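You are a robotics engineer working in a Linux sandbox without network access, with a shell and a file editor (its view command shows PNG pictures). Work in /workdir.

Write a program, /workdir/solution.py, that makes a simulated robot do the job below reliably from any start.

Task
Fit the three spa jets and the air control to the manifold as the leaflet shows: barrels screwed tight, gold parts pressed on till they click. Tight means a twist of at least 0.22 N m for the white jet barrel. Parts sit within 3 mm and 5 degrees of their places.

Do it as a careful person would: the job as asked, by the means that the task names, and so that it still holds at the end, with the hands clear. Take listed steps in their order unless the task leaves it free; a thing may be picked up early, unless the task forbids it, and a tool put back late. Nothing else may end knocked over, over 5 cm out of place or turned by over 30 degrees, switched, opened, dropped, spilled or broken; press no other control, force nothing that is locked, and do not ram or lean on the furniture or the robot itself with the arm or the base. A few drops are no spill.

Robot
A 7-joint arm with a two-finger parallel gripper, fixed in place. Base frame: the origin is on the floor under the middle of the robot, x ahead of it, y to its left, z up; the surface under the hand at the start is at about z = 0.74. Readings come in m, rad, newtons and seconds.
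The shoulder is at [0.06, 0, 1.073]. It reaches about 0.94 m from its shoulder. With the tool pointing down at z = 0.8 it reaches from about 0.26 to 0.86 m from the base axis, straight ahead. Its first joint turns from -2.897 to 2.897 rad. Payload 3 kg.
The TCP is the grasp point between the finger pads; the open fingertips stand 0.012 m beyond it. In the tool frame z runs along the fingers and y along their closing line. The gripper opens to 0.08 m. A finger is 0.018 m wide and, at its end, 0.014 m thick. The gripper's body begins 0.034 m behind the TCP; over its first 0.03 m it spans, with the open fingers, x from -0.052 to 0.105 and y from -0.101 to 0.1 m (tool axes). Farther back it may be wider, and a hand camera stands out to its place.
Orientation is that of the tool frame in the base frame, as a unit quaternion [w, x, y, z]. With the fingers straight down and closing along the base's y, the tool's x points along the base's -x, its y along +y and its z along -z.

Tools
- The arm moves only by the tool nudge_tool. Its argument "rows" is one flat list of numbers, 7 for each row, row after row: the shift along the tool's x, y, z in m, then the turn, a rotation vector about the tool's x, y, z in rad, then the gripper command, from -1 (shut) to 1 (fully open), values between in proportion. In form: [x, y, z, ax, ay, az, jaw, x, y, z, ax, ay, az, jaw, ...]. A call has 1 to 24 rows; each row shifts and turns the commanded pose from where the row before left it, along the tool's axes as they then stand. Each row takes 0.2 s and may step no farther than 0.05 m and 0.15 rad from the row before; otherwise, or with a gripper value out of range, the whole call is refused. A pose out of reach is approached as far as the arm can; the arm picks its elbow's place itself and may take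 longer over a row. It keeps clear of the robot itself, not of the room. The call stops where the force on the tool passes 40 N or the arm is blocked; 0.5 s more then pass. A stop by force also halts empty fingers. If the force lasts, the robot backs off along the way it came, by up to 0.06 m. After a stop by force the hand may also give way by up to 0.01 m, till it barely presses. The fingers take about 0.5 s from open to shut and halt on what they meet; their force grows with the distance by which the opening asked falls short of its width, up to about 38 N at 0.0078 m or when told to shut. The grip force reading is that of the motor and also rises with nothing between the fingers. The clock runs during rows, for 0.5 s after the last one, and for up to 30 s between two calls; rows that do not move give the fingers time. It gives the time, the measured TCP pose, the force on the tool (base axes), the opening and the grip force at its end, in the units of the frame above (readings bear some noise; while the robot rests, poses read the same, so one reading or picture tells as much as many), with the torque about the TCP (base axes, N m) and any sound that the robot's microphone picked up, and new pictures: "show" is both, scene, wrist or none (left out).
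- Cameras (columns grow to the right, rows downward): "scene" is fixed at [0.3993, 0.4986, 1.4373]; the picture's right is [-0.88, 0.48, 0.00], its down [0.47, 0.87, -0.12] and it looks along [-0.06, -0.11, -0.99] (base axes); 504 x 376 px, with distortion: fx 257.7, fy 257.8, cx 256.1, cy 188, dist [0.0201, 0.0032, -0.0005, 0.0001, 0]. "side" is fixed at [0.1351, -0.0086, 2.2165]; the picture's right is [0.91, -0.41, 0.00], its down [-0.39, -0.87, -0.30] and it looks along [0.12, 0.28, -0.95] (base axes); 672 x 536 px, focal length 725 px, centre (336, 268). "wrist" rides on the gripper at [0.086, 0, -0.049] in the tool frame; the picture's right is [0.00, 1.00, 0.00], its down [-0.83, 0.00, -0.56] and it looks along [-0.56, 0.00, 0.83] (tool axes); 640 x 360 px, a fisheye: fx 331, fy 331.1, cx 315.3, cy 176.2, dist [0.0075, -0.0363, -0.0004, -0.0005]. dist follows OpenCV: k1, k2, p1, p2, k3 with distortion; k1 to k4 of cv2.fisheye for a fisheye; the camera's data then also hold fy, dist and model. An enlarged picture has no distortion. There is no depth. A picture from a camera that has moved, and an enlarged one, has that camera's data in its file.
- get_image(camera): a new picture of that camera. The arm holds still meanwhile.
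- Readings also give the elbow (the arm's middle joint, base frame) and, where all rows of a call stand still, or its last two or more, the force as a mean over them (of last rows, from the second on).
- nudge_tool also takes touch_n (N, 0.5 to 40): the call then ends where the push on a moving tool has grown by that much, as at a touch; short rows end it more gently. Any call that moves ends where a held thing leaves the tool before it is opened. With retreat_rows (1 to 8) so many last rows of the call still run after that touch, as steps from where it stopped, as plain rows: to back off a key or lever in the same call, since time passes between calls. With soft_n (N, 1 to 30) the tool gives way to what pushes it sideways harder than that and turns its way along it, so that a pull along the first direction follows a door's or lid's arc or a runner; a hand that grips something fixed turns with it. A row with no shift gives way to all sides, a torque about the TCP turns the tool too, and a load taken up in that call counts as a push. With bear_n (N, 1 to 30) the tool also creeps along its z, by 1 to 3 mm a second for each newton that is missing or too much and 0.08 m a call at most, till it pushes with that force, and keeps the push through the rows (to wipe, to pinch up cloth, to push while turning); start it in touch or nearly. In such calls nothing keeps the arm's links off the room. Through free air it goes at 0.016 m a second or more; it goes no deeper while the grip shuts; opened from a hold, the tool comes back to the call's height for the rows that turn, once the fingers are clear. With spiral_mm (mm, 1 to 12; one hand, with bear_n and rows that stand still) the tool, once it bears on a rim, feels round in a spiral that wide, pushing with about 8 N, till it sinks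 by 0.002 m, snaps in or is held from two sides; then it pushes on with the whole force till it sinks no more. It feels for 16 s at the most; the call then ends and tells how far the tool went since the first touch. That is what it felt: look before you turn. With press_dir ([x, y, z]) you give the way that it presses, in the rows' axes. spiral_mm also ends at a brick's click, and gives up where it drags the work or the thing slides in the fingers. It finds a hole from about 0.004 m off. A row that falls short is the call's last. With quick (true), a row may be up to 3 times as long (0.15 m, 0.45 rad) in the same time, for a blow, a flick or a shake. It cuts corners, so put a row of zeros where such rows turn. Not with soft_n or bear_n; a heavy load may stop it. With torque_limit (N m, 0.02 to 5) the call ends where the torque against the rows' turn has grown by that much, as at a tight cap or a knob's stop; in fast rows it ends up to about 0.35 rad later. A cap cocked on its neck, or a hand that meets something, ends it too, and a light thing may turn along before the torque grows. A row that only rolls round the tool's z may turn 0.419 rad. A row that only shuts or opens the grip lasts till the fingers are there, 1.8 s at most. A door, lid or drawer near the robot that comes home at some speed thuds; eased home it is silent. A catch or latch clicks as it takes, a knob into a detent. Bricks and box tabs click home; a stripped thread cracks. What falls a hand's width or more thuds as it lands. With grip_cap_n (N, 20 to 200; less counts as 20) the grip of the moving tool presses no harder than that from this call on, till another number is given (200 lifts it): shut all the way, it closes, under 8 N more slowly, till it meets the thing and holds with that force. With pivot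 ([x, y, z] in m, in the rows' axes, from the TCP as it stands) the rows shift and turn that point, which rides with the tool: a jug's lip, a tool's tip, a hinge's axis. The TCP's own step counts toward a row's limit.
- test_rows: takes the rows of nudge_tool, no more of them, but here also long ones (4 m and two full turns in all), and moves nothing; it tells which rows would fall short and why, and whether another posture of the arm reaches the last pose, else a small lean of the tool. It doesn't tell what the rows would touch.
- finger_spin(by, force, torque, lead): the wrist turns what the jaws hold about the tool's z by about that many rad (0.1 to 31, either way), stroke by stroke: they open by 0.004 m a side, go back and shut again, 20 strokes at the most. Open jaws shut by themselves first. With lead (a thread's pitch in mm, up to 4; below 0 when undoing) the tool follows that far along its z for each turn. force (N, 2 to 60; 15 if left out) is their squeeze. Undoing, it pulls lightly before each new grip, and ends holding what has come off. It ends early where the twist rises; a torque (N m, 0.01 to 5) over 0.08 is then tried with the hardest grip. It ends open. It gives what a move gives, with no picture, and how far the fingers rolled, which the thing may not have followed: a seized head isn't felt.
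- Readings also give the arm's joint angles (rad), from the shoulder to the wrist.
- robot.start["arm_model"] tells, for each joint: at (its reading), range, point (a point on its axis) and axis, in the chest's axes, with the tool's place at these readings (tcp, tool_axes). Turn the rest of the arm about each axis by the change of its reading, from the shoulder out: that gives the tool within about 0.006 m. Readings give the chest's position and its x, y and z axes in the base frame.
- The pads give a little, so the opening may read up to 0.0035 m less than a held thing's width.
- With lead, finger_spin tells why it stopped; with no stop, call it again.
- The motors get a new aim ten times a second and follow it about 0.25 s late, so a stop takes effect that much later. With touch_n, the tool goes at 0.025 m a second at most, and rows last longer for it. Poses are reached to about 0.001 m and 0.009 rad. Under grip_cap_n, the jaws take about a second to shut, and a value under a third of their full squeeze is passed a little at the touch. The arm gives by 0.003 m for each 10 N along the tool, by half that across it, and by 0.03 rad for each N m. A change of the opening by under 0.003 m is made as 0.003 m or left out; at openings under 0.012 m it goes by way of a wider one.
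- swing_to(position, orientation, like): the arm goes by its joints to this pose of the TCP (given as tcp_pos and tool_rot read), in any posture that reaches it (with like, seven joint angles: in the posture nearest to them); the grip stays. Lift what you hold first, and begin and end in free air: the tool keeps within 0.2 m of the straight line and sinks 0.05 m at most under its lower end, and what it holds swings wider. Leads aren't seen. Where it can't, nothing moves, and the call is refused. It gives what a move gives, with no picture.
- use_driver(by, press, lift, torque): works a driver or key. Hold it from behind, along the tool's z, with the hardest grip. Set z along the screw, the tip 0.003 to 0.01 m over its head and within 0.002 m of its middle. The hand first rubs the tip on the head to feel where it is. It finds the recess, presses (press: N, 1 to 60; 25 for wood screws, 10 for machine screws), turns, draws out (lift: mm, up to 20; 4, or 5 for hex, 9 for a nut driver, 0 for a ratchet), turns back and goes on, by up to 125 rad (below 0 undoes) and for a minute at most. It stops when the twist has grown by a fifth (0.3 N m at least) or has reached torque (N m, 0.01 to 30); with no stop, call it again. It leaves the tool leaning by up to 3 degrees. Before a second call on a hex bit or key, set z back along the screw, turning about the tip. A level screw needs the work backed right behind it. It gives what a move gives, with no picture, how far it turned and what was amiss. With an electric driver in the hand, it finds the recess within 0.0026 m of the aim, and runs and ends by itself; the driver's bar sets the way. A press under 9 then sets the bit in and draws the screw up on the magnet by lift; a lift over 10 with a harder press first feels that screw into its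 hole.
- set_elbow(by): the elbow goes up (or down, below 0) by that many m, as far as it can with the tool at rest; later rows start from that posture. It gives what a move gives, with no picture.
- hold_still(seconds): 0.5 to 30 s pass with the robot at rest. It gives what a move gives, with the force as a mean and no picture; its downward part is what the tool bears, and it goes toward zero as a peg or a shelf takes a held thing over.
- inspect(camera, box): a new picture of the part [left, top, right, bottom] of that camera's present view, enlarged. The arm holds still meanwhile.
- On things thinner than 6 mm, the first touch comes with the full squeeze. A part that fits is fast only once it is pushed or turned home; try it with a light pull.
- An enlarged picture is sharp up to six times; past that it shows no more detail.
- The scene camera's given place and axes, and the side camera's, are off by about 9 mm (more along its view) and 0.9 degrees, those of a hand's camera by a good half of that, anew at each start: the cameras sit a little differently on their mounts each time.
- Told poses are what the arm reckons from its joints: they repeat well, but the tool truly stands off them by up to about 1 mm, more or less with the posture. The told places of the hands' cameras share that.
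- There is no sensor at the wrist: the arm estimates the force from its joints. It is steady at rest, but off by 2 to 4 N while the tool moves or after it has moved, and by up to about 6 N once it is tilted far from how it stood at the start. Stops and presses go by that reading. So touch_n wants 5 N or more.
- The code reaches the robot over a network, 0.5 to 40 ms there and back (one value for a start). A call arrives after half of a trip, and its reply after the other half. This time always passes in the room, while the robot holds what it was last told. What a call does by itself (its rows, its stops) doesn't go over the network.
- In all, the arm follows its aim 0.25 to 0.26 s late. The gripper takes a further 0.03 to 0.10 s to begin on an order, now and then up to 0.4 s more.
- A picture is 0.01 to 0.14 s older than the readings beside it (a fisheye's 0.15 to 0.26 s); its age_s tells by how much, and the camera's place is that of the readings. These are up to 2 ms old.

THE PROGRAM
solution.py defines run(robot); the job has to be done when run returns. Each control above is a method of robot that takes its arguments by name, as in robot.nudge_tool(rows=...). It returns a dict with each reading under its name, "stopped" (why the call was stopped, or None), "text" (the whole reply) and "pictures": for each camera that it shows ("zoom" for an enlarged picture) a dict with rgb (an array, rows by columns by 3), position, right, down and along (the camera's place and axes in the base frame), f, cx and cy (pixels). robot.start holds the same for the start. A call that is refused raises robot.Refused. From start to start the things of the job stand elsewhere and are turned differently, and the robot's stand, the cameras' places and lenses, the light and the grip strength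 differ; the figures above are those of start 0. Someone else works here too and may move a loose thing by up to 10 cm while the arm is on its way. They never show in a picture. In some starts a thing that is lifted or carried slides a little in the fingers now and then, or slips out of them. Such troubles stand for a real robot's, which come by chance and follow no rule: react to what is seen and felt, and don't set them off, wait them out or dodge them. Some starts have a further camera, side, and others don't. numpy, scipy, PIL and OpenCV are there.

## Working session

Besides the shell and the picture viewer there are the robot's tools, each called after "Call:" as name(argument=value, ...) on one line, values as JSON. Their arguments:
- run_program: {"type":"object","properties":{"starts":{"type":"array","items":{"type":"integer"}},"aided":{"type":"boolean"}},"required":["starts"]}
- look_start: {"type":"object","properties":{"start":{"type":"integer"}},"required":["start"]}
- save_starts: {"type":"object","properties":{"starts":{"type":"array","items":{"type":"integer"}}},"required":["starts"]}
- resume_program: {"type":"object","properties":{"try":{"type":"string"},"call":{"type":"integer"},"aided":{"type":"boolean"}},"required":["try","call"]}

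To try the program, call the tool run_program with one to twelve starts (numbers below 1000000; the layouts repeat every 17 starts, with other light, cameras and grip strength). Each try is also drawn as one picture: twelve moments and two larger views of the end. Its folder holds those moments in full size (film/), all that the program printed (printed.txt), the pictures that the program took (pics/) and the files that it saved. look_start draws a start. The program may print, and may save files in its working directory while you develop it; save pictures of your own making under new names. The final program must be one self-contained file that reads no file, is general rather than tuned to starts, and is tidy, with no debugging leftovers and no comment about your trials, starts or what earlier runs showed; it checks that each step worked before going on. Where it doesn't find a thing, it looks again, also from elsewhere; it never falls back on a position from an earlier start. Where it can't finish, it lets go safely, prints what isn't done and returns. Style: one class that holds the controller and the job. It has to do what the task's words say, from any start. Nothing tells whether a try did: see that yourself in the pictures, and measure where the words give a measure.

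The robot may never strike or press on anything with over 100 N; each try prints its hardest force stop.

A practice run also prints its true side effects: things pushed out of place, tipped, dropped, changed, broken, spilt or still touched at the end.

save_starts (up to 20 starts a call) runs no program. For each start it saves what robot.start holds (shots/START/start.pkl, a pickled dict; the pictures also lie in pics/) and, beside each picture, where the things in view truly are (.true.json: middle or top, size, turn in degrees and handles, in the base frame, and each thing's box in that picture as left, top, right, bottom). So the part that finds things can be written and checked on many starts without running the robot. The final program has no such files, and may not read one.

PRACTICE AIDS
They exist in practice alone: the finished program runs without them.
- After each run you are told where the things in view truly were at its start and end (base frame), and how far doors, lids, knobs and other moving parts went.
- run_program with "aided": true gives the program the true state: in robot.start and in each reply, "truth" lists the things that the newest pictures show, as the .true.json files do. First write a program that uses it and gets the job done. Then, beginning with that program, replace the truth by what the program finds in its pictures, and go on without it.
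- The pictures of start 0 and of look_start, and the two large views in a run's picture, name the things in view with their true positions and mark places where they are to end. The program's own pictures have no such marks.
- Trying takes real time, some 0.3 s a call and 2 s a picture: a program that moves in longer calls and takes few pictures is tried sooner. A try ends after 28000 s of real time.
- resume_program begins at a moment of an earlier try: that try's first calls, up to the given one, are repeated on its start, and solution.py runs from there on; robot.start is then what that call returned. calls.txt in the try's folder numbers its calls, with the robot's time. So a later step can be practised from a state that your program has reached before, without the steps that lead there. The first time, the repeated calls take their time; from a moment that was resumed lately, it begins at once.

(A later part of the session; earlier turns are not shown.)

```bash
cd /workdir; sed -n 1400,1760p dev/sol.py
```

```text
        soft = shape.kind == "gasket" and grasp.width > GASKET_SQUASHED
        light = soft and not anyhow and self.on_peg(thing)
        makeshift = anyhow or by_wall and thing.axis[2] < 0.995
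        if light:
            gripped = self.grip_lightly()
        else:
            self.set_opening(SQUASH_GRIP if soft else WALL_GRIP if by_wall and thing.axis[2] > 0.95 else 0)
            least = (GASKET_SQUASHED if soft else grasp.width) - 0.005
            gripped = self.gripping() and (makeshift or least < self.width < grasp.width + 0.0015)
        if not gripped:
            self.set_opening(grasp.opening)
            self.move(above, speed=0.05)
            self.upset.add(shape.kind)
            raise Setback(f"the fingers missed the {shape.kind}")
        self.forget(thing)
        centred = [1, anyhow, 1]
        self.held = Record(shape=shape, axis=self.unit(thing.axis @ self.rot * centred),
                           foot=(thing.foot - self.pose[:3]) @ self.rot * centred + [0, WALL_OFFSET * by_wall, 0],
                           width=max(grasp.width, self.width), by_wall=by_wall, soft=soft,
                           awry=makeshift or soft and not light)
        if light:
            self.lift_off_peg(thing, pose)
        elif self.middle(thing)[2] < self.ports[0, 2]:
            self.ease_out()
        elif not self.move(self.raised(self.pose, 0.012), speed=0.02, touch_n=14) and self.pose[2] < pose[2] + 0.006:
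            self.move(pose, speed=0.02)
            self.release()
            self.phantoms.append(self.middle(thing))
            raise Setback(f"what looked like a loose {shape.kind} is fast")

    def ease_out(self):
        """Draws the held part sideways, if the plate's edge overhangs it."""
        shape, centre = self.held.shape, self.pose[:3] + self.rot @ self.middle(self.held)
        sides = np.array([self.level(self.heading), self.level(self.heading + np.pi / 2)])
        place = sides @ (centre - self.manifold_point(0))
        lean = np.linalg.norm((self.rot @ self.held.axis)[:2])
        lack = np.add(PLATE_HALF, shape.radius + lean * shape.height / 2 + 0.005) - np.abs(place)
        if lack.min() > 0:
            side, lifted = lack.argmin(), self.raised(self.pose, 0.004)
            self.move(lifted, lifted + np.r_[np.copysign(lack[side], place[side]) * sides[side], 0, 0], touch_n=12)

    def grip_lightly(self):
        """Finds an opening at which the pads just touch the gasket: in a firm grip it would squash and pinch its peg."""
        opening = LIGHT_GRIP
        for attempt in range(10):
            self.set_opening(opening)
            if TOUCH_FORCE <= self.squeeze < 1.5 + 0.5 * attempt:
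                return True
            opening += 0.1 * MM if self.squeeze >= TOUCH_FORCE else -0.15 * MM * (1 + attempt // 4)
            self.set_opening(opening + 0.0045)
        return False

    def lift_off_peg(self, thing, pose):
        """Lifts the lightly held gasket and makes sure that its peg is bare."""
        any(self.move(self.raised(pose, 0.025), speed=0.04) for _ in range(3))
        if self.find_again(thing, self.shoot(self.middle(thing), 0.045)).support > SURE:
            self.release()
            self.things.append(thing)
            raise Setback("the gasket stayed on its peg")

    def check_hold(self):
        """Looks at the part in the fingers and notes how it sits there now; tells whether it showed clearly."""
        held, shape = self.held, self.held.shape
        picture = self.shoot(self.pose[:3] + self.rot @ self.middle(held), 0.05)
        for turns, shifts in ((np.arange(-2, 3) * 0.12, [0]), (np.arange(-10, 11) * 0.15, (-0.006, 0, 0.006))):
            guesses = []
            for turn, shift in product(turns, shifts):
                rot = self.rot @ Rotation.from_rotvec([0, turn, 0]).as_matrix()
                guesses.append((shape, self.pose[:3] + rot @ held.foot + shift * self.rot[:, 0], rot @ held.axis,
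                                self.rot[:, 0]))
            seen = self.match([picture], guesses, 0.015, IN_HAND, self.rot, keep=2 * len(shifts))
            if seen.support > SEATED:
                held.foot, held.axis = (seen.foot - self.pose[:3]) @ self.rot, seen.axis @ self.rot
                return True
        self.upset.add(shape.kind)
        return False

    def release(self):
        """Opens the fingers just enough and backs out along them; a finger inside a gasket must come out bare."""
        held, self.held = self.held, None
        self.set_opening(held.width + 0.009)
        self.move(self.pose - np.r_[self.rot[:, 2] * np.clip(held.shape.height, 0.008, 0.03), 0, 0], speed=0.06)
        if held.by_wall:
            self.set_opening(WALL_GRIP)
            if self.gripping():
                self.held = held
                raise Setback("the gasket clung to a finger")

    def standing_pose(self, spot, yaw, pitch):
        """The pose that rests the held part on the table with its middle over a spot."""
        rot, held = self.orient(yaw, pitch), self.held
        height = self.table + self.underside(held.shape, rot @ held.axis) - (rot @ held.foot)[2]
        return self.over(self.table, np.r_[spot[:2] - (rot @ self.middle(held))[:2], height, yaw, pitch])

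    def setting_pitch(self):
        """The pitch at which the held part is best set down, and whether it will then stand."""
        held = self.held
        needed = self.upright_pitch(held.axis) if abs(held.axis[1]) < 0.5 else 0.0
        steepest = np.clip(needed, SETTING_PITCH[0] - 0.15, SETTING_PITCH[1] + 0.15)

        def body_clear(pitch):
            pose = self.standing_pose(self.pose, 0, pitch)
            return pose[2] + (self.body @ self.orient(0, pitch)[2]).min() > self.table + 0.006

        pitch = next(filter(body_clear, np.linspace(steepest, 0, 60)), 0.0)
        stands = np.arccos((self.orient(0, pitch) @ held.axis)[2]) < held.shape.tipping + 0.1
        return pitch if stands or held.axis[2] > 0.7 else 0.0, stands

    def free_place(self, shunned):
        """A free, handy spot of the table, with a yaw and pitch; a part that will lie is turned for the next grasp."""
        held, blocks = self.held, self.obstacles()
        pitch, stands = self.setting_pitch()
        spots = self.ground(self.manifold_point(0), 0.6, 0.03, self.table).reshape(-1, 3)
        if shunned is not None:
            spots = spots[np.linalg.norm(spots - shunned, axis=1) > 0.24]
        options = []
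        for spot, free in zip(spots, self.gaps(spots, blocks).min(1) - held.shape.radius):
            if free > 0.035 and self.inside_table(spot) > 0.07 and 0.36 < np.hypot(*(spot - SHOULDER)[:2]) < 0.74:
                cost = (4 * np.linalg.norm((spot - self.pose[:3])[:2]) + 20 * max(0.06 - free, 0)
                        + 0.5 * max(self.troubles(spot, 0.06) - 2, 0))
                options += [(cost + 0.25 * abs(turn), (spot, self.pose[3] + turn, pitch))
                            for turn in np.arange(-12, 13) * np.pi / 6]

        def hindrance(*poses):
            clear = all(map(self.handy, poses)) and all(
                self.clearance(pose, held.width + 0.012, blocks) > 0.015 for pose in poses)
            return 0 if clear else np.inf

        def next_grasp(spot, yaw, pitch):
            top = self.orient(yaw, pitch) @ held.axis
            yaw = self.wrap(np.arctan2(-top[1], -top[0]), self.azimuth(spot) + 0.8)
            return np.r_[spot + 0.02 * UP, yaw, SETTING_PITCH[0]]

        place = None
        if not stands:
            place = self.cheapest(options, lambda place: hindrance(next_grasp(*place), self.standing_pose(*place)))
        place = place or self.cheapest(options, lambda place: hindrance(self.standing_pose(*place)))
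        if place is None:
            raise Setback(f"there is no free spot for the {held.shape.kind}")
        return place

    def set_down(self, shunned=None):
        """Stands the held part on the table, well away from a shunned place, to be taken anew."""
        held, known = self.held, False
        for _ in range(2):
            place, before = self.free_place(shunned), held.axis
            self.travel(self.raised(self.standing_pose(*place), 0.025))
            known = not held.awry and self.check_hold()
            if before @ held.axis > 0.99:
                break
        pose = self.standing_pose(*place)
        if known:
            self.move(self.raised(pose, 0.005), speed=0.06)
        self.move(pose if held.awry else self.raised(pose, -MM), speed=0.012, touch_n=8)
        thing = Record(shape=held.shape, foot=self.pose[:3] + self.rot @ held.foot, axis=self.rot @ held.axis, sure=False)
        self.release()
        self.things.append(thing)
        self.focus = self.middle(thing)

    # ---------------------------------------------------------------- fitting

    def stack(self, port):
        """The port and what is fitted to it, as (shape, the foot's height over the plate)."""
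        shapes = [self.shapes[kind] for kind, place in self.fitted if place == port]
        return [(self.shapes["port"], 0.0)] + [(shape, shape.seat) for shape in shapes]

    def stack_top(self, port):
        return max(seat + shape.height for shape, seat in self.stack(port))

    def holding_pose(self, port, height, yaw):
        """The pose that holds the part upright over the port, its foot so high over the plate."""
        pitch = self.upright_pitch(self.held.axis)
        pose = np.r_[self.ports[port] + height * UP - self.orient(yaw, pitch) @ self.held.foot, yaw, pitch]
        under_fingers = [seat + shape.height for shape, seat in self.stack(port) if 2 * shape.radius > self.width - 0.002]
        return self.over(self.ports[port, 2] + max(under_fingers, default=0), pose)

    def fitting_yaw(self, port):
        """The yaw at which the part, as it is held, can be put on the port, if there is one."""
        held = self.held
        lowest = self.stack_top(port) + 0.003 if held.shape.kind == "gasket" else held.shape.seat + 0.0015
        for disregarded, turn in product(([], self.things), (0, -np.pi, -np.pi / 2, -np.pi / 4, -3 * np.pi / 4)):
            blocks = self.obstacles(without=disregarded)
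            blocks = blocks[self.gaps(self.ports[[port]], blocks)[0] > 0]
            pose = self.holding_pose(port, held.shape.seat, self.heading + turn)
            foot = pose[:3] + self.orient(*pose[3:]) @ held.foot - self.ports[port]
            if (not held.awry and not held.soft and abs(pose[4]) < FITTING_LEAN and foot[2] < lowest
                    and self.reachable(pose) and self.clearance(pose, held.width + 0.009, blocks) > 0.004):
                return pose[3]
        return None

    def carry(self, port):
        """Brings the held part to just over the port, upright and on its axis."""
        kind, yaw = self.held.shape.kind, self.fitting_yaw(port)
        for _ in range(3):
            if yaw is None:
                break
            planned = self.holding_pose(port, self.stack_top(port) + 0.012, yaw)
            self.travel(planned)
            yaw = self.fitting_yaw(port) if self.check_hold() else None
            if yaw == planned[3]:
                hover = self.holding_pose(port, self.stack_top(port) + 0.008, yaw)
                if abs(hover[4] - planned[4]) < 0.06 and self.move(hover, speed=0.05):
                    return yaw
        self.set_down()
        raise Setback(f"the {kind} had shifted in the fingers")

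    def insert(self, port, yaw):
        """Lowers the held part as far as it goes without pressing or screwing."""
        shape = self.held.shape
        goal = self.holding_pose(port, shape.seat + self.play(shape.kind), yaw)
        if shape.kind == "gasket":
            self.move(self.raised(goal, 0.002), speed=0.012, touch_n=6)
            self.move(self.raised(goal, -MM), speed=0.005, touch_n=6)
            return
        for force, feel_round in ((10, False), (17, False), (12, True)):
            if feel_round:
                self.send(self.still(4), bear_n=12, spiral_mm=4, press_dir=(-UP @ self.rot).tolist())
                self.aim = self.pose[:3], self.rot
                goal[:2] = self.pose[:2]
            self.move(self.raised(goal, -0.0015), speed=0.016, touch_n=force)
            if self.pose[2] - goal[2] < (0.004 if shape.colour == "gold" else 0.003):
                return
        raise Setback(f"the {shape.kind} didn't go in")

    def push_gasket_down(self, port):
        """Runs the fingertips down both sides of a port, which takes a jammed gasket along."""
        self.opening = 2 * self.shapes["port"].radius + 0.004
        pose = np.r_[self.ports[port] + 0.017 * UP, self.heading, 0]
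        self.travel(self.raised(pose, 0.04))
        self.move(pose, touch_n=10)

    def press_home(self):
        """Presses a gold part on till it clicks; where no click is heard, a light pull has to find it fast."""
        for force in (22, 30, 36):
            if not self.clicked():
                self.move(self.raised(self.pose, -0.0003 * force - 0.004), speed=0.015, touch_n=force)
        if not self.clicked():
            self.move(self.raised(self.pose, 0.002), speed=0.012)
            pulled = self.raised(self.pose, 0.008)
            self.move(pulled, speed=0.012, touch_n=8)
            if pulled[2] - self.pose[2] < 0.003:
                raise Setback(f"the {self.held.shape.kind} didn't click")

    def clicked(self):
        return "snap" in self.heard or "click" in self.heard

    def screw_tight(self, port, height):
        """Screws down the barrel whose foot is so high over the plate, till the twist is tight."""
        shape = self.shapes["barrel"]
        self.opening = shape.width + 0.009
        pose = np.r_[self.ports[port] + UP * (height + shape.grip), self.heading, 0]
        self.travel(self.raised(pose, 0.035))
        self.move(pose, touch_n=12)
        tight = abs(self.pose[2] - pose[2]) < 0.002 and any(self.spin() for _ in range(3))
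        self.move(self.raised(self.pose, 0.04), speed=0.06)
        return tight

    def spin(self):
        """Turns the barrel on by about two turns; tells whether the twist got tight."""
        reply = self.take_reading(self.robot.finger_spin(by=12, force=15, torque=TIGHT, lead=THREAD_PITCH))
        self.aim, self.opening = (self.pose[:3], self.rot), self.width
        return "torque asked" in (reply["stopped"] or "")

    def see_on_port(self, kind, port, turn=0.0, height=0.04):
        """Looks at the port from beside and above; gives the part as it shows there."""
        shape = self.make_shape(kind)
        home = self.ports[port] + shape.seat * UP
        layers = self.stack(port) + [(shape, shape.seat)]
        shape.solid = self.raster([(layer.kind, seat - shape.seat) for layer, seat in layers])
        top = max(self.stack_top(port), shape.seat + shape.height)
        pose = np.r_[self.ports[port] + UP * (top + height), self.heading + turn, 0]
        self.travel(self.raised(pose, max(self.safe_height(pose, self.obstacles(), 0.01) - pose[2], 0)))
        picture = self.shoot(home + UP * shape.height / 2, 0.045)
        guesses = [(shape, home + lift * UP, UP, self.level(pose[3])) for lift in {0, self.play(kind)}]
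        return self.match([picture], guesses, 0.014, ON_PORT, keep=2)

    @staticmethod
    def play(kind):
        """How high over its home a part rests when it is only put on."""
        return THREAD_TRAVEL if kind == "barrel" else 0

    def is_home(self, thing, port, play=0.0):
        """Whether a part is upright on the port, at its own height or by the play above it."""
        off = thing.foot - self.ports[port] - thing.shape.seat * UP
        return thing.axis[2] > np.cos(0.07) and np.hypot(*off[:2]) < 0.002 and -0.002 < off[2] < 0.0025 + play

    def fit(self, kind, port):
        """One attempt at a step, from whatever state the last one left."""
        shape = self.shapes[kind]
        if self.astray is None or not self.find_astray(kind, port):
            if self.held is not None and self.held.shape is not shape:
                self.set_down()
            if self.held is None:
                self.pick(kind, port)
            yaw = self.carry(port)
            self.heard = ""
            self.insert(port, yaw)
            if shape.colour == "gold":
                self.press_home()
            self.release()
        if shape.colour != "gold":
            self.astray = self.ports[port] + self.stack_top(port) * UP
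            seen = self.see_on_port(kind, port)
            if kind == "barrel" and seen.support > SEATED and self.is_home(seen, port, THREAD_TRAVEL):
                if not self.screw_tight(port, seen.foot[2] - self.ports[port, 2] - MM):
                    raise Setback("the barrel didn't get tight")
                seen = self.see_on_port(kind, port)
            if seen.support < SEATED or not self.is_home(seen, port):
                raise Setback(f"the {kind} doesn't sit right")
            self.astray = None

    def do_step(self, kind, port):
        self.focus, self.looks, self.snags, self.bumps = self.ports[port], None, [], []
        for attempt in range(ATTEMPTS):
            try:
                if self.held is not None and attempt % 3 == 2:
                    self.set_down()
                self.fit(kind, port)
                self.fitted.append((kind, port))
                self.upset &= {wanted for wanted, _ in self.missing()}
                return
            except (Setback, self.robot.Refused) as setback:
                print(f"The {kind} for port {port + 1}: {setback}.")
        raise Unfinished(f"the {kind} couldn't be fitted")

    def withdraw(self):
        """Sets down what is still held and lifts the hand clear."""
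        for _ in range(2):
            try:
                if self.held is not None:
                    self.set_down()
                self.travel(self.within_reach(np.r_[self.pose[:2], max(self.pose[2], self.table + 0.3), self.pose[3], 0]))
                return
            except (Setback, self.robot.Refused) as setback:
                print(f"Clearing the hand: {setback}.")
        self.held = None
        self.set_opening(0.08)

    def run(self):
        try:
            self.survey()
            for kind, port in STEPS:
                self.do_step(kind, port)
            print("All parts are fitted.")
        except Unfinished as reason:
            left = ", ".join(f"the {kind} on port {port + 1}" for kind, port in self.missing())
            print(f"Stopping, as {reason}. Not done: {left}.")
        self.withdraw()


def run(robot):
    SpaJetFitter(robot).run()
```

```bash
cd /workdir; cat dev/tail.py; cat dev/g5.py; cat dev/lg.sh; ls runs | tail -12; cat runs/055_start34/printed.txt | head -60
```

```text
# ======================================================================== dev only
import pickle, time, traceback
np.set_printoptions(precision=1, suppress=True, linewidth=200)
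NAMES = {'gasket': 'gasket', 'nozzle': 'nozzle', 'barrel': 'barrel', 'spout': 'spout', 'ring': 'ring', 'spool': 'spool', 'knob': 'cap'}


class Spy:
    cap = 800

    def __init__(self, robot):
        self.r, self.start, self.Refused, self.n, self.t, self.truth = robot, robot.start, robot.Refused, 0, 0, robot.start.get('truth')

    def __getattr__(self, name):
        def call(**k):
            self.n += 1
            if self.n > self.cap:
                self.cap += 40
                raise Unfinished('CAP')
            r = getattr(self.r, name)(**k)
            self.last = r
            if name != 'inspect' and 'joint angles' in r: print(self.n, name, np.round(r['tcp_pos'], 3).tolist(), np.round(r['joint angles'], 2).tolist(), np.round(r['elbow'], 3).tolist(), file=JOINTS)
            self.t = r.get('time', self.t)
            self.truth = r.get('truth') or self.truth
            extra = [l for l in r['text'].splitlines() if not l.startswith(('time', 'tcp_pos', 'tool_rot', 'force', 'ft_torque', 'grip_width', 'gripper_force', 'joint', 'stops so far', 'elbow', 'chest', 'mean force'))]
            if extra and name != 'inspect': log(f'   #{self.n} {name}', {a: b for a, b in k.items() if a not in ('rows', 'press_dir')}, [e.replace('the force on the tool changed by as much as was asked', 'TOUCH').split('; the commanded')[0][:170] for e in extra], 'F', r.get('force'), 'z', round(r['tcp_pos'][2] * 1e3, 1))
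            return r
        return call


LOG = open('log.txt', 'w', buffering=1); JOINTS = open('joints.txt', 'w', buffering=1)
def log(*a): print(*a, file=LOG)


class Dev(SpaJetFitter):
    def say(self, *a): log(f'#{self.robot.n} t={self.robot.t:.0f}', *a)

    def true(self, kind, point):
        c = [t for t in self.robot.truth or [] if any(a in t['name'] and v == kind for a, v in NAMES.items())]
        if not c: return ''
        t = min(c, key=lambda t: np.linalg.norm(np.array(t['centre']) - point))
        return f"true-off {(np.array(t['centre']) - point) * 1e3} tilt {t.get('tilt')}"

    def draw(self, picture, seen, tag):
        im = picture.rgb.astype('u1')[..., ::-1].copy()
        for u, v in self.edges(picture, seen.shape, seen.foot, seen.axis)[1][::2]: cv2.circle(im, (int(round(u)), int(round(v))), 1, (255, 0, 255), -1)
        cv2.imwrite(f'd{self.robot.n:03d}_{tag}_{seen.shape.kind}.jpg', im)

    def match(self, pictures, guesses, search, slack, *a, **k):
        guesses = list(guesses)
        seen = super().match(pictures, guesses, search, slack, *a, **k)
        tag = {UPRIGHT: 'up', STANDING: 'up', LOOSE: 'loose', IN_HAND: 'hand', ON_PORT: 'port'}[slack]
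        if tag == 'up' and search > 0.01: return seen
        c = self.middle(seen); g = guesses[len(guesses) // 2 if tag == 'hand' else 0]; d = c - (g[1] + g[2] * g[0].height / 2); ax = seen.axis
        if tag == 'hand': d, ax = d @ self.rot, (ax - g[2]) @ self.rot
        self.say(tag, seen.shape.kind, f's={seen.support:.2f}', 'd', d * 1e3, 'ax', np.degrees(ax[:2]) if tag != 'loose' else np.degrees([np.arccos(ax[2]), np.arctan2(ax[1], ax[0])]), self.true(seen.shape.kind, c))
        for n, p in enumerate(pictures): self.draw(p, seen, tag + str(n or ''))
        return seen

    def survey(self):
        super().survey()
        self.say('survey', 'ports', (self.ports[[0, 3]] * 1e3).round(1).tolist(), 'n', len(self.things), [(t.shape.kind, round(float(t.support), 2)) for t in self.things if not t.sure], 'leaflet', self.leaflet is not None)

    def take(self, thing, grasp):
        self.say('take', thing.shape.kind, thing.foot * 1e3, f's={thing.support:.2f} {grasp.hold} yaw {grasp.pose[3]:.2f} pitch {grasp.pose[4]:.2f} room {1e3 * self.clearance(grasp.pose, grasp.opening, self.obstacles([thing])):.0f}')
        super().take(thing, grasp)
        self.say('held', self.held.foot * 1e3, f'w={self.width * 1e3:.1f}')

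    def insert(self, port, yaw):
        kind = self.held.shape.kind
        try:
            super().insert(port, yaw)
        finally:
            if self.held is not None: self.say('inserted', self.true(kind, self.ports[port] + UP * (self.shapes[kind].seat + self.shapes[kind].height / 2)), (self.pose[:3] + self.rot @ self.held.foot - self.ports[port] - self.shapes[kind].seat * UP) * 1e3, 'F', self.robot.last['force'])

    def press_home(self):
        z = self.pose[2]
        super().press_home()
        self.say(f'pressed {(self.pose[2] - z) * 1e3:.1f}')

    def make_room(self, thing):
        self.say('MAKE ROOM')
        return super().make_room(thing)

    def set_down(self, shunned=None):
        super().set_down(shunned)
        t = self.things[-1]
        self.say('set down', self.middle(t) * 1e3, f'tilt {np.degrees(np.arccos(t.axis[2])):.0f} pitch {self.pose[4]:.2f}')

    def note_things(self, picture):
        before = [(t.shape.kind, self.middle(t), t.sure) for t in self.things]
        super().note_things(picture)
        after = [(t.shape.kind, self.middle(t), t.sure) for t in self.things]
        diff = lambda A, B: [(k + '?' * (not s), (p * 1e3).round().astype(int).tolist()) for k, p, s in A if not any(k == l and s == u and np.linalg.norm(p - q) < 0.01 for l, q, u in B)]
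        if before and self.focus is not None and (diff(before, after) or diff(after, before)): self.say('things -', diff(before, after), '+', diff(after, before))

    def unwind(self):
        self.say('UNWIND')
        super().unwind()

    def overview(self, point, yaw):
        if self.focus is not None: self.say('overview', point * 1e3)
        return super().overview(point, yaw)

    def look_under(self, place):
        self.say('under', place * 1e3)
        super().look_under(place)

    def look_on_stack(self, kind, place):
        self.say('stack', place * 1e3)
        super().look_on_stack(kind, place)

    def examine(self, thing):
        found, picture = super().examine(thing)
        if found is None: self.say('REJECTED', thing.shape.kind, thing.sure, self.middle(thing) * 1e3, self.true(thing.shape.kind, self.middle(thing)))
        return found, picture

    def fit(self, kind, port):
        state = {k: v for k, v in vars(self).items() if k not in ('robot', 'survey', 'looks')}
        pickle.dump(state, open(f'state{self.robot.n:03d}.pkl', 'wb'))
        self.say('=====', kind, port)
        try:
            super().fit(kind, port)
        except Setback as e:
            self.say('SETBACK', e); raise


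def run(robot):
    job = Dev(Spy(robot))
    try:
        job.run()
    except Exception:
        log(traceback.format_exc()); raise
    job.say('END')


def resumed(robot, path):
    job = Dev.__new__(Dev)
    vars(job).update(pickle.load(open('/workdir/runs/' + path, 'rb')))
    job.robot = Spy(robot); job.robot.n = int(path[-7:-4]); job.robot.cap = job.robot.n + 200
    job.shapes = {kind: job.make_shape(kind) for kind in SECTIONS}
    job.finger, job.body = job.box_points(FINGER), job.box_points(BODY)
    for t in job.things: t.shape = job.shapes[t.shape.kind]
    if job.held is not None: job.held.shape = job.shapes[job.held.shape.kind]
    job.survey = lambda: None
    if job.held is not None and not hasattr(job.held, 'awry'): job.held.awry = job.held.squashed
    for k, v in dict(wound_up=False, astray=None, focus=job.ports[1], snags=[], upset=set(), looks=None, phantoms=[], bumps=[], ball=job.unit(np.array(list(product((-1.0, 0, 1), (-1, 0, 1), (-1, 0)))))).items(): vars(job).setdefault(k, v)
    return job


STEPS[:] = STEPS[:3]
_gl = Dev.grip_lightly
def gl(self):
    n = self.robot.n; ok = _gl(self); self.say('LIGHT', ok, (self.robot.n - n + 1) // 2, f'c {self.opening * 1e3:.2f} w {self.width * 1e3:.1f} gf {self.squeeze}'); return ok
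Dev.grip_lightly = gl
#!/bin/bash
# lg.sh run from to : log lines between call numbers
awk -v a=$2 -v b=$3 '{n=$1; sub("#","",n); if (n+0>=a && n+0<=b) print}' /workdir/runs/$1/log.txt | cut -c1-${4:-230}
054_start10
054_start13
054_start16
054_start3
055_start13
055_start16
055_start2
055_start34
055_start38
055_start44
055_start7
055_start9
The gasket for port 2: the gasket had shifted in the fingers.
The gasket for port 2: the gasket had shifted in the fingers.
The gasket for port 2: the gasket slipped out of the fingers.
The gasket for port 2: the fingers met something on their way to the gasket.
The gasket for port 2: the gasket is no longer where it was.
The gasket for port 2: the gasket is no longer where it was.
The gasket for port 2: the gasket had shifted in the fingers.
The gasket for port 2: the gasket had shifted in the fingers.
The gasket for port 3: the gasket had shifted in the fingers.
The gasket for port 3: the gasket had shifted in the fingers.
The gasket for port 3: the gasket had shifted in the fingers.
The gasket for port 3: the gasket had shifted in the fingers.
The gasket for port 3: the fingers met something on their way to the gasket.
The gasket for port 3: the gasket doesn't sit right.
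The gasket for port 3: the gasket slipped out of the fingers.
The gasket for port 3: the fingers met something on their way to the gasket.
The gasket for port 3: the fingers met something on their way to the gasket.
The gasket for port 3: the gasket had shifted in the fingers.
The gasket for port 3: the fingers met something on their way to the gasket.
The gasket for port 3: the fingers met something on their way to the gasket.
Stopping, as the gasket couldn't be fitted. Not done: the gasket on port 3, the gasket on port 4.
```

```bash
cd /workdir; dev/lg.sh 055_start34 30 330 200 | grep -v "^   #.*nudge_tool {} \[\]" | head -170
```

```text
#41 t=76 LIGHT True 7 c 44.50 w 44.9 gf 2.9
   #42 nudge_tool {} ['stopped in row 4: the held thing left the tool'] F [-0.6, 0.0, -2.2] z 780.3
#45 t=79 up gasket s=0.30 d [-0.8 -7.2 -0. ] ax [-0. -0.] true-off [-0.   9.5 21.8] tilt 0
#45 t=79 held [0.4 0.  3.7] w=44.4
#47 t=83 hand gasket s=0.94 d [-0.8 -1.1  2.5] ax [ 0.9 -0.1] true-off [-1.7  1.9  0.1] tilt 0
   #49 nudge_tool {'touch_n': 8} ['stopped in row 3: TOUCH'] F [-0.6, -0.4, 0.6] z 753.5
#51 t=88 set down [125.  529.  749.3] tilt 1 pitch -0.00
#53 t=91 things - [('gasket?', [125, 529, 749])] + [('gasket', [127, 530, 741])]
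#55 t=94 up gasket s=0.60 d [-0.9  0.3  0. ] ax [-0. -0.] true-off [-2.6  0.3  1.3] tilt 0
#55 t=94 take gasket [126.6 530.1 740.3] s=0.92 wall yaw 2.35 pitch 0.00 room 55
#58 t=98 held [ 0.3 17.8 12.8] w=8.5
#60 t=104 hand gasket s=0.57 d [ 0.2  1.1 -1.9] ax [-0.2 -1. ] true-off [-0.4  0.   1.9] tilt 4
#60 t=104 hand gasket s=0.62 d [ 3.3 -0.7 -4.2] ax [-0.2 -1.2] true-off [-3.9  0.9 -0.4] tilt 4
#62 t=109 hand gasket s=0.75 d [-0.5  0.3  1.5] ax [-0.7  0.3] true-off [-4.   1.2  0.1] tilt 2
#67 t=115 set down [664.1 260.  745.7] tilt 1 pitch -0.01
#67 t=115 SETBACK the gasket had shifted in the fingers
#67 t=115 ===== gasket 1
#69 t=118 things - [('gasket?', [664, 260, 746])] + [('gasket', [664, 260, 741])]
#71 t=121 up gasket s=0.54 d [-1.3  0.7  0. ] ax [-0.  0.] true-off [-2.7  1.5  1.3] tilt 0
#71 t=121 take gasket [664.  259.8 740.7] s=0.88 wall yaw 2.36 pitch 0.00 room 21
#74 t=125 held [-0.5 17.8 12.9] w=8.3
#76 t=129 hand gasket s=0.39 d [-0.3  1.1 -3.1] ax [ 0.8 -0.7] true-off [ 0.9 -0.   1.2] tilt 9
#76 t=129 hand gasket s=0.52 d [ 5.8  0.  -2.8] ax [-53.6   0.2] true-off [-4.1  3.6  1.5] tilt 9
#78 t=134 hand gasket s=0.39 d [ 1.6 -2.8 -1.9] ax [-1.5  0.2] true-off [-3.1 -1.1  1.7] tilt 8
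#78 t=134 hand gasket s=0.50 d [ 5.9  0.1 -3. ] ax [-53.8   0.1] true-off [-4.1  4.   0.6] tilt 8
#82 t=142 set down [664.5 259.5 742.8] tilt 0 pitch 0.00
#82 t=142 SETBACK the gasket had shifted in the fingers
#82 t=142 ===== gasket 1
#84 t=145 things - [('gasket?', [665, 259, 743])] + [('gasket', [667, 257, 741])]
#87 t=148 loose gasket s=0.99 d [-0.4  0.1  1.7] ax [179.1 140.9] true-off [-3.   1.9 -0.4] tilt 0
#89 t=153 up gasket s=0.91 d [0.2 0.1 0. ] ax [ 0. -0.] true-off [-3.3  1.8 -0.4] tilt 0
#89 t=153 take gasket [667.6 257.  740.9] s=0.99 wall yaw 2.36 pitch 0.00 room 21
#92 t=157 held [-0.5 17.8 12.5] w=8.4
   #93 nudge_tool {} ['stopped in row 8: the held thing left the tool'] F [-0.3, 0.0, 0.0] z 839.2
#94 t=160 SETBACK the gasket slipped out of the fingers
#94 t=160 ===== gasket 1
#96 t=162 things - [] + [('gasket', [603, 275, 741])]
#101 t=171 loose gasket s=1.00 d [-0.   0.2  1.7] ax [178.9  51. ] true-off [ 0.3  2.1 -0.4] tilt 0
#103 t=177 up gasket s=0.57 d [ 0.7 -0.9  0. ] ax [-0. -0.] true-off [-0.3  3.1 -0.4] tilt 0
#103 t=177 take gasket [599.  273.7 741.6] s=1.00 square yaw 0.78 pitch 0.25 room 12
#105 t=180 SETBACK the fingers met something on their way to the gasket
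#105 t=180 ===== gasket 1
#110 t=190 loose gasket s=0.95 d [ 0.3 -0.1  1.3] ax [179.8 -64.9] true-off [-4.4  0.9 -0. ] tilt 0
#112 t=198 up gasket s=0.44 d [-6.2 -1.7  0. ] ax [0. 0.] true-off [ 1.8  2.6 -0. ] tilt 0
#112 t=198 SETBACK the gasket is no longer where it was
#112 t=198 ===== gasket 1
#117 t=204 loose gasket s=1.00 d [-0.   0.2  1.3] ax [178.9  50.1] true-off [ 0.4  2.2 -0.1] tilt 0
#119 t=212 up gasket s=0.78 d [ 5.8  1.2 -0. ] ax [-0.  0.] true-off [-5.4  1.  -0.1] tilt 0
#119 t=212 SETBACK the gasket is no longer where it was
#119 t=212 ===== gasket 1
#124 t=220 loose gasket s=0.88 d [-0.3  0.3  1.3] ax [   0.7 -130.8] true-off [ 0.5  1.1 -0.1] tilt 0
#126 t=225 up gasket s=0.79 d [-1.5 -1.4 -0. ] ax [0. 0.] true-off [ 2.   2.4 -0.1] tilt 0
#126 t=225 take gasket [226.4 423.  757.4] s=0.88 square yaw 0.79 pitch 0.00 room 7
#137 t=236 LIGHT True 5 c 45.35 w 45.8 gf 2.7
#139 t=238 up gasket s=0.33 d [-0.7 -3.9 -0. ] ax [0. 0.] true-off [ 2.3  6.  23.6] tilt 0
#139 t=238 held [-0.1  0.   3.8] w=45.6
#141 t=241 hand gasket s=0.96 d [-1.  -1.1  1.2] ax [ 0.8 -0.3] true-off [ 1.1  2.3 -0.4] tilt 0
   #143 nudge_tool {'touch_n': 8} ['stopped in row 3: TOUCH'] F [0.1, -1.3, 0.4] z 753.2
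#145 t=246 set down [124.3 559.6 750.3] tilt 1 pitch -0.01
#147 t=251 up barrel s=0.79 d [-0.7 -0.9  0. ] ax [-0. -0.] true-off [-2.8 -1.5  1.4] tilt 0
#147 t=251 things - [('gasket?', [124, 560, 750])] + [('gasket', [128, 561, 741])]
#150 t=254 loose gasket s=0.98 d [-0.4  0.1  0.9] ax [178.7 128.2] true-off [-3.  -0.4  0.4] tilt 0
#152 t=258 up gasket s=0.83 d [ 0.3 -0.8  0. ] ax [ 0. -0.] true-off [-3.3  0.4  0.4] tilt 0
#152 t=258 take gasket [128.7 560.4 740.3] s=0.98 wall yaw 2.35 pitch 0.00 room 37
#155 t=263 held [ 0.8 17.8 13. ] w=8.4
#157 t=268 hand gasket s=0.58 d [-0.2  1.1 -1.9] ax [ 0.5 -1.6] true-off [-1.1  0.9  1.3] tilt 4
#157 t=268 hand gasket s=0.62 d [ 2.9 -0.7 -4.2] ax [ 0.4 -1.7] true-off [-4.5  1.8 -1. ] tilt 4
#159 t=274 hand gasket s=0.56 d [-0.3  1.1 -1.8] ax [ 0.7 -1.5] true-off [-0.4  0.7  1.6] tilt 4
#159 t=274 hand gasket s=0.61 d [ 2.9 -0.7 -4.1] ax [-0.  -1.7] true-off [-3.9  1.7 -0.7] tilt 4
#163 t=282 set down [695.  230.7 742.5] tilt 0 pitch -0.00
#163 t=282 SETBACK the gasket had shifted in the fingers
#163 t=282 ===== gasket 1
#165 t=285 things - [('gasket?', [695, 231, 742])] + [('gasket', [697, 229, 741])]
#168 t=288 loose gasket s=0.99 d [-0.4  0.1  1.2] ax [179.2 155.5] true-off [-3.7  2.   0.1] tilt 0
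#170 t=292 up gasket s=0.83 d [-0.   0.2  0. ] ax [ 0. -0.] true-off [-3.6  1.8  0.1] tilt 0
#170 t=292 take gasket [697.1 229.  740.5] s=0.99 wall yaw 2.35 pitch 0.00 room 21
#173 t=296 held [ 0.2 17.8 12.9] w=8.4
#175 t=300 hand gasket s=0.59 d [ 1.   0.4 -2. ] ax [ 0.3 -1.5] true-off [-1.2  0.9  1.3] tilt 3
#175 t=300 hand gasket s=0.68 d [ 3.4 -0.9 -3.6] ax [-0.1 -2. ] true-off [-3.8  1.6 -0.4] tilt 3
#177 t=306 hand gasket s=0.70 d [-0.7  0.4  0.8] ax [-0.  -1.2] true-off [-3.4  1.4  0.1] tilt 3
   #179 nudge_tool {'touch_n': 8} ['stopped in row 3: TOUCH'] F [-0.2, -1.6, 0.9] z 753.6
#182 t=312 set down [664.1 169.6 745.6] tilt 3 pitch -0.01
#182 t=312 SETBACK the gasket had shifted in the fingers
#182 t=312 ===== gasket 1
#184 t=318 things - [('gasket?', [664, 170, 746])] + [('gasket', [659, 170, 741])]
#187 t=321 loose gasket s=0.99 d [0.1 0.2 1.9] ax [178.5  -2.5] true-off [ 1.5  1.1 -0.6] tilt 0
#189 t=325 up gasket s=0.72 d [-0.9  0.2  0. ] ax [-0. -0.] true-off [ 2.3  0.9 -0.6] tilt 0
#189 t=325 take gasket [658.1 170.  741.3] s=0.99 wall yaw -0.09 pitch 0.00 room 42
#192 t=329 held [ 0.8 17.8 12.6] w=8.4
#194 t=335 hand gasket s=0.76 d [ 1.6 -0.2  1.1] ax [ 0.5 -1.6] true-off [-3.2  0.7  0. ] tilt 1
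   #197 nudge_tool {'touch_n': 6} ['stopped in row 3: TOUCH'] F [0.6, -1.0, 0.4] z 834.9
#197 t=339 inserted true-off [-3.   1.7 21.3] tilt 2 [-0.3 -0.  20.5] F [0.6, -1.0, 0.4]
#202 t=343 port gasket s=0.84 d [-0.2 -0.5  0.9] ax [-0.3 -0. ] true-off [-2.8  1.3  0.4] tilt 0
#202 t=343 ===== gasket 2
#207 t=350 loose gasket s=0.88 d [-0.4  0.2  1.4] ax [  0.5 -81. ] true-off [-2.1  1.6 -0.1] tilt 0
#209 t=354 up gasket s=0.81 d [ 0.1 -0.7  0. ] ax [ 0. -0.] true-off [-2.1  2.3 -0.1] tilt 0
#209 t=354 take gasket [251.2 500.6 758.4] s=0.88 square yaw 2.01 pitch 0.00 room 7
#222 t=367 LIGHT True 6 c 44.80 w 45.1 gf 1.6
#224 t=369 up gasket s=0.39 d [ 3.9 -3.7 -0. ] ax [-0.  0.] true-off [-6.1  6.2 22.6] tilt 1
#224 t=369 held [0.  0.  2.9] w=44.7
#226 t=372 hand gasket s=0.95 d [ 0.1 -1.1  2.3] ax [ 0.8 -1.1] true-off [-2.2  1.8 -0.1] tilt 1
   #228 nudge_tool {'touch_n': 8} ['stopped in row 3: TOUCH'] F [-0.5, 0.0, 1.8] z 753.0
#230 t=377 set down [153.8 589.2 749.7] tilt 1 pitch -0.01
#232 t=380 things - [('gasket?', [154, 589, 750])] + [('gasket', [155, 591, 741])]
#235 t=383 loose gasket s=0.99 d [-0.3  0.1  1.1] ax [178.9 134.1] true-off [-3.5  0.2  0.2] tilt 0
#237 t=387 up gasket s=0.85 d [-0.3 -0.5  0. ] ax [ 0. -0.] true-off [-3.2  0.8  0.2] tilt 0
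#237 t=387 take gasket [154.6 590.1 740.3] s=0.99 wall yaw 2.35 pitch 0.00 room 37
#240 t=391 held [ 0.3 17.8 12.9] w=8.4
#242 t=396 hand gasket s=0.54 d [ 1.3 -0.7 -1.8] ax [-1.1 -1.7] true-off [-3.1  0.4  1.5] tilt 5
#242 t=396 hand gasket s=0.54 d [ 1.3 -0.7 -1.8] ax [-1.1 -1.7] true-off [-3.1  0.4  1.5] tilt 5
#244 t=403 hand gasket s=0.53 d [-0.2  1.1 -1.9] ax [ 1.2 -1.1] true-off [-1.2 -1.   1.3] tilt 4
#244 t=403 hand gasket s=0.57 d [ 3.4 -0.9 -4.3] ax [ 0.8 -1.6] true-off [-0.3 -5.  -1.1] tilt 4
   #245 nudge_tool {'touch_n': 8} ['stopped in row 11: TOUCH'] F [-0.2, -1.6, -1.0] z 753.1
#248 t=410 set down [394.  560.3 742.2] tilt 0 pitch -0.00
#248 t=410 SETBACK the gasket had shifted in the fingers
#248 t=410 ===== gasket 2
#250 t=414 things - [('gasket?', [394, 560, 742])] + [('gasket', [398, 561, 741])]
#253 t=417 loose gasket s=1.00 d [-0.3 -0.1  0.9] ax [ 179.2 -157.8] true-off [-3.3 -1.5  0.3] tilt 0
#255 t=422 up gasket s=0.87 d [-0.2  0.3  0. ] ax [0. 0.] true-off [-3.1 -1.8  0.3] tilt 0
#255 t=422 take gasket [397.4 561.  740.2] s=1.00 wall yaw 3.40 pitch 0.00 room 15
#258 t=426 held [-0.6 17.8 12.9] w=8.5
#260 t=429 hand gasket s=0.52 d [ 0.6  1.4 -1.4] ax [ 0.5 -1.2] true-off [-0.   0.3  1.1] tilt 4
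#260 t=429 hand gasket s=0.60 d [ 3.9 -0.5 -3.6] ax [ 0.6 -1.8] true-off [-3.6  1.4 -1.2] tilt 4
#262 t=436 hand gasket s=0.56 d [ 0.6  1.4 -1.3] ax [ 0.8 -1.3] true-off [-0.7  0.6  1.8] tilt 4
#262 t=436 hand gasket s=0.61 d [ 4.1 -0.5 -3.5] ax [ 0.5 -2.2] true-off [ 0.3 -3.2 -0.5] tilt 4
   #263 nudge_tool {'touch_n': 8} ['stopped in row 11: TOUCH'] F [-2.2, 0.6, 1.6] z 752.9
#266 t=443 set down [393.4 559.3 741.9] tilt 0 pitch 0.00
#266 t=443 SETBACK the gasket had shifted in the fingers
#266 t=443 ===== gasket 2
#268 t=447 things - [('gasket?', [393, 559, 742])] + [('gasket', [398, 561, 741])]
#271 t=450 loose gasket s=1.00 d [-0.6 -0.1  1. ] ax [ 179.2 -157.5] true-off [-3.2 -2.2  0.3] tilt 0
#273 t=455 up gasket s=0.90 d [0.1 0.2 0. ] ax [0. 0.] true-off [-3.4 -2.4  0.3] tilt 0
#273 t=455 take gasket [397.7 561.5 740.1] s=1.00 wall yaw 3.41 pitch 0.00 room 15
   #276 nudge_tool {} ['stopped in row 1: the force on the tool passed its limit at 40 N (the readings are from after the stop)'] F [0.0, 0.2, 0.0] z 753.2
#277 t=460 held [-0.8 17.8 13.1] w=8.5
#279 t=464 hand gasket s=0.54 d [ 0.4  1.2 -1.4] ax [ 0.2 -1.2] true-off [0.2 0.1 2.3] tilt 4
#279 t=464 hand gasket s=0.65 d [ 4.1 -0.8 -3.8] ax [-0.3 -2.3] true-off [-3.8  1.2 -0.1] tilt 4
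#281 t=469 hand gasket s=0.70 d [-0.5  0.2  0.8] ax [-0.3 -1.4] true-off [-2.1 -2.9  0.7] tilt 4
#286 t=476 set down [393.7 559.2 745. ] tilt 4 pitch -0.01
#286 t=476 SETBACK the gasket had shifted in the fingers
#286 t=476 ===== gasket 2
#288 t=482 things - [('gasket?', [394, 559, 745])] + [('gasket', [394, 554, 741])]
#291 t=485 loose gasket s=0.99 d [-0.3  0.1  1.5] ax [178.6  96. ] true-off [-2.1  1.4 -0.3] tilt 0
#293 t=490 up gasket s=0.87 d [-0.  -0.7  0. ] ax [ 0. -0.] true-off [-2.   2.1 -0.3] tilt 0
#293 t=490 take gasket [394.2 553.5 740.8] s=0.99 wall yaw 1.66 pitch 0.00 room 11
#296 t=495 held [-0.3 17.8 12.5] w=8.7
#298 t=498 hand gasket s=0.53 d [ 1.8 -1.3 -1.7] ax [-0.2 -0.4] true-off [-2.5 -0.2  1.7] tilt 4
#298 t=498 hand gasket s=0.67 d [ 3.2 -1.1 -3.9] ax [ 1.9 -2.5] true-off [-3.3  1.  -0.5] tilt 4
#300 t=505 hand gasket s=0.72 d [-0.2  0.1  0.3] ax [-0.5 -0.9] true-off [-3.5  1.   0.1] tilt 4
   #302 nudge_tool {'touch_n': 8} ['stopped in row 3: TOUCH'] F [-0.7, -0.9, 0.2] z 753.5
#305 t=512 set down [214.1 618.7 746.6] tilt 3 pitch 0.04
#305 t=512 SETBACK the gasket had shifted in the fingers
#305 t=512 ===== gasket 2
#307 t=518 things - [('gasket?', [214, 619, 747])] + [('gasket', [210, 619, 741])]
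#310 t=521 loose gasket s=0.99 d [0.  0.2 1.6] ax [178.5  17.8] true-off [ 1.4 -0.4 -0.4] tilt 0
#312 t=526 up gasket s=0.70 d [-1.2 -0.5  0. ] ax [-0. -0.] true-off [ 2.6  0.1 -0.4] tilt 0
#312 t=526 take gasket [208.  618.8 741. ] s=0.99 wall yaw 0.09 pitch 0.00 room 32
#314 t=530 SETBACK the fingers met something on their way to the gasket
#314 t=530 ===== gasket 2
#319 t=539 loose gasket s=0.99 d [-0.3  0.1  1.1] ax [178.8 130.8] true-off [-3.1  0.1  0.1] tilt 0
#321 t=544 up gasket s=0.75 d [-0.1 -0.3  0. ] ax [ 0. -0.] true-off [-3.   0.4  0.1] tilt 0
#321 t=544 take gasket [214.6 618.3 740.7] s=0.99 wall yaw 2.36 pitch 0.00 room 48
#324 t=548 held [ 0.3 17.8 12.3] w=9.0
#326 t=553 hand gasket s=0.63 d [ 0.5  0.5 -0.7] ax [ 1.6 -1.3] true-off [-1.3  0.2  2.5] tilt 1
   #329 nudge_tool {'touch_n': 6} ['stopped in row 4: TOUCH'] F [-0.2, -0.3, 0.3] z 835.4
#329 t=557 inserted true-off [-0.1  0.5 25.3] tilt 2 [ 0.6 -0.1 23.1] F [-0.2, -0.3, 0.3]
```

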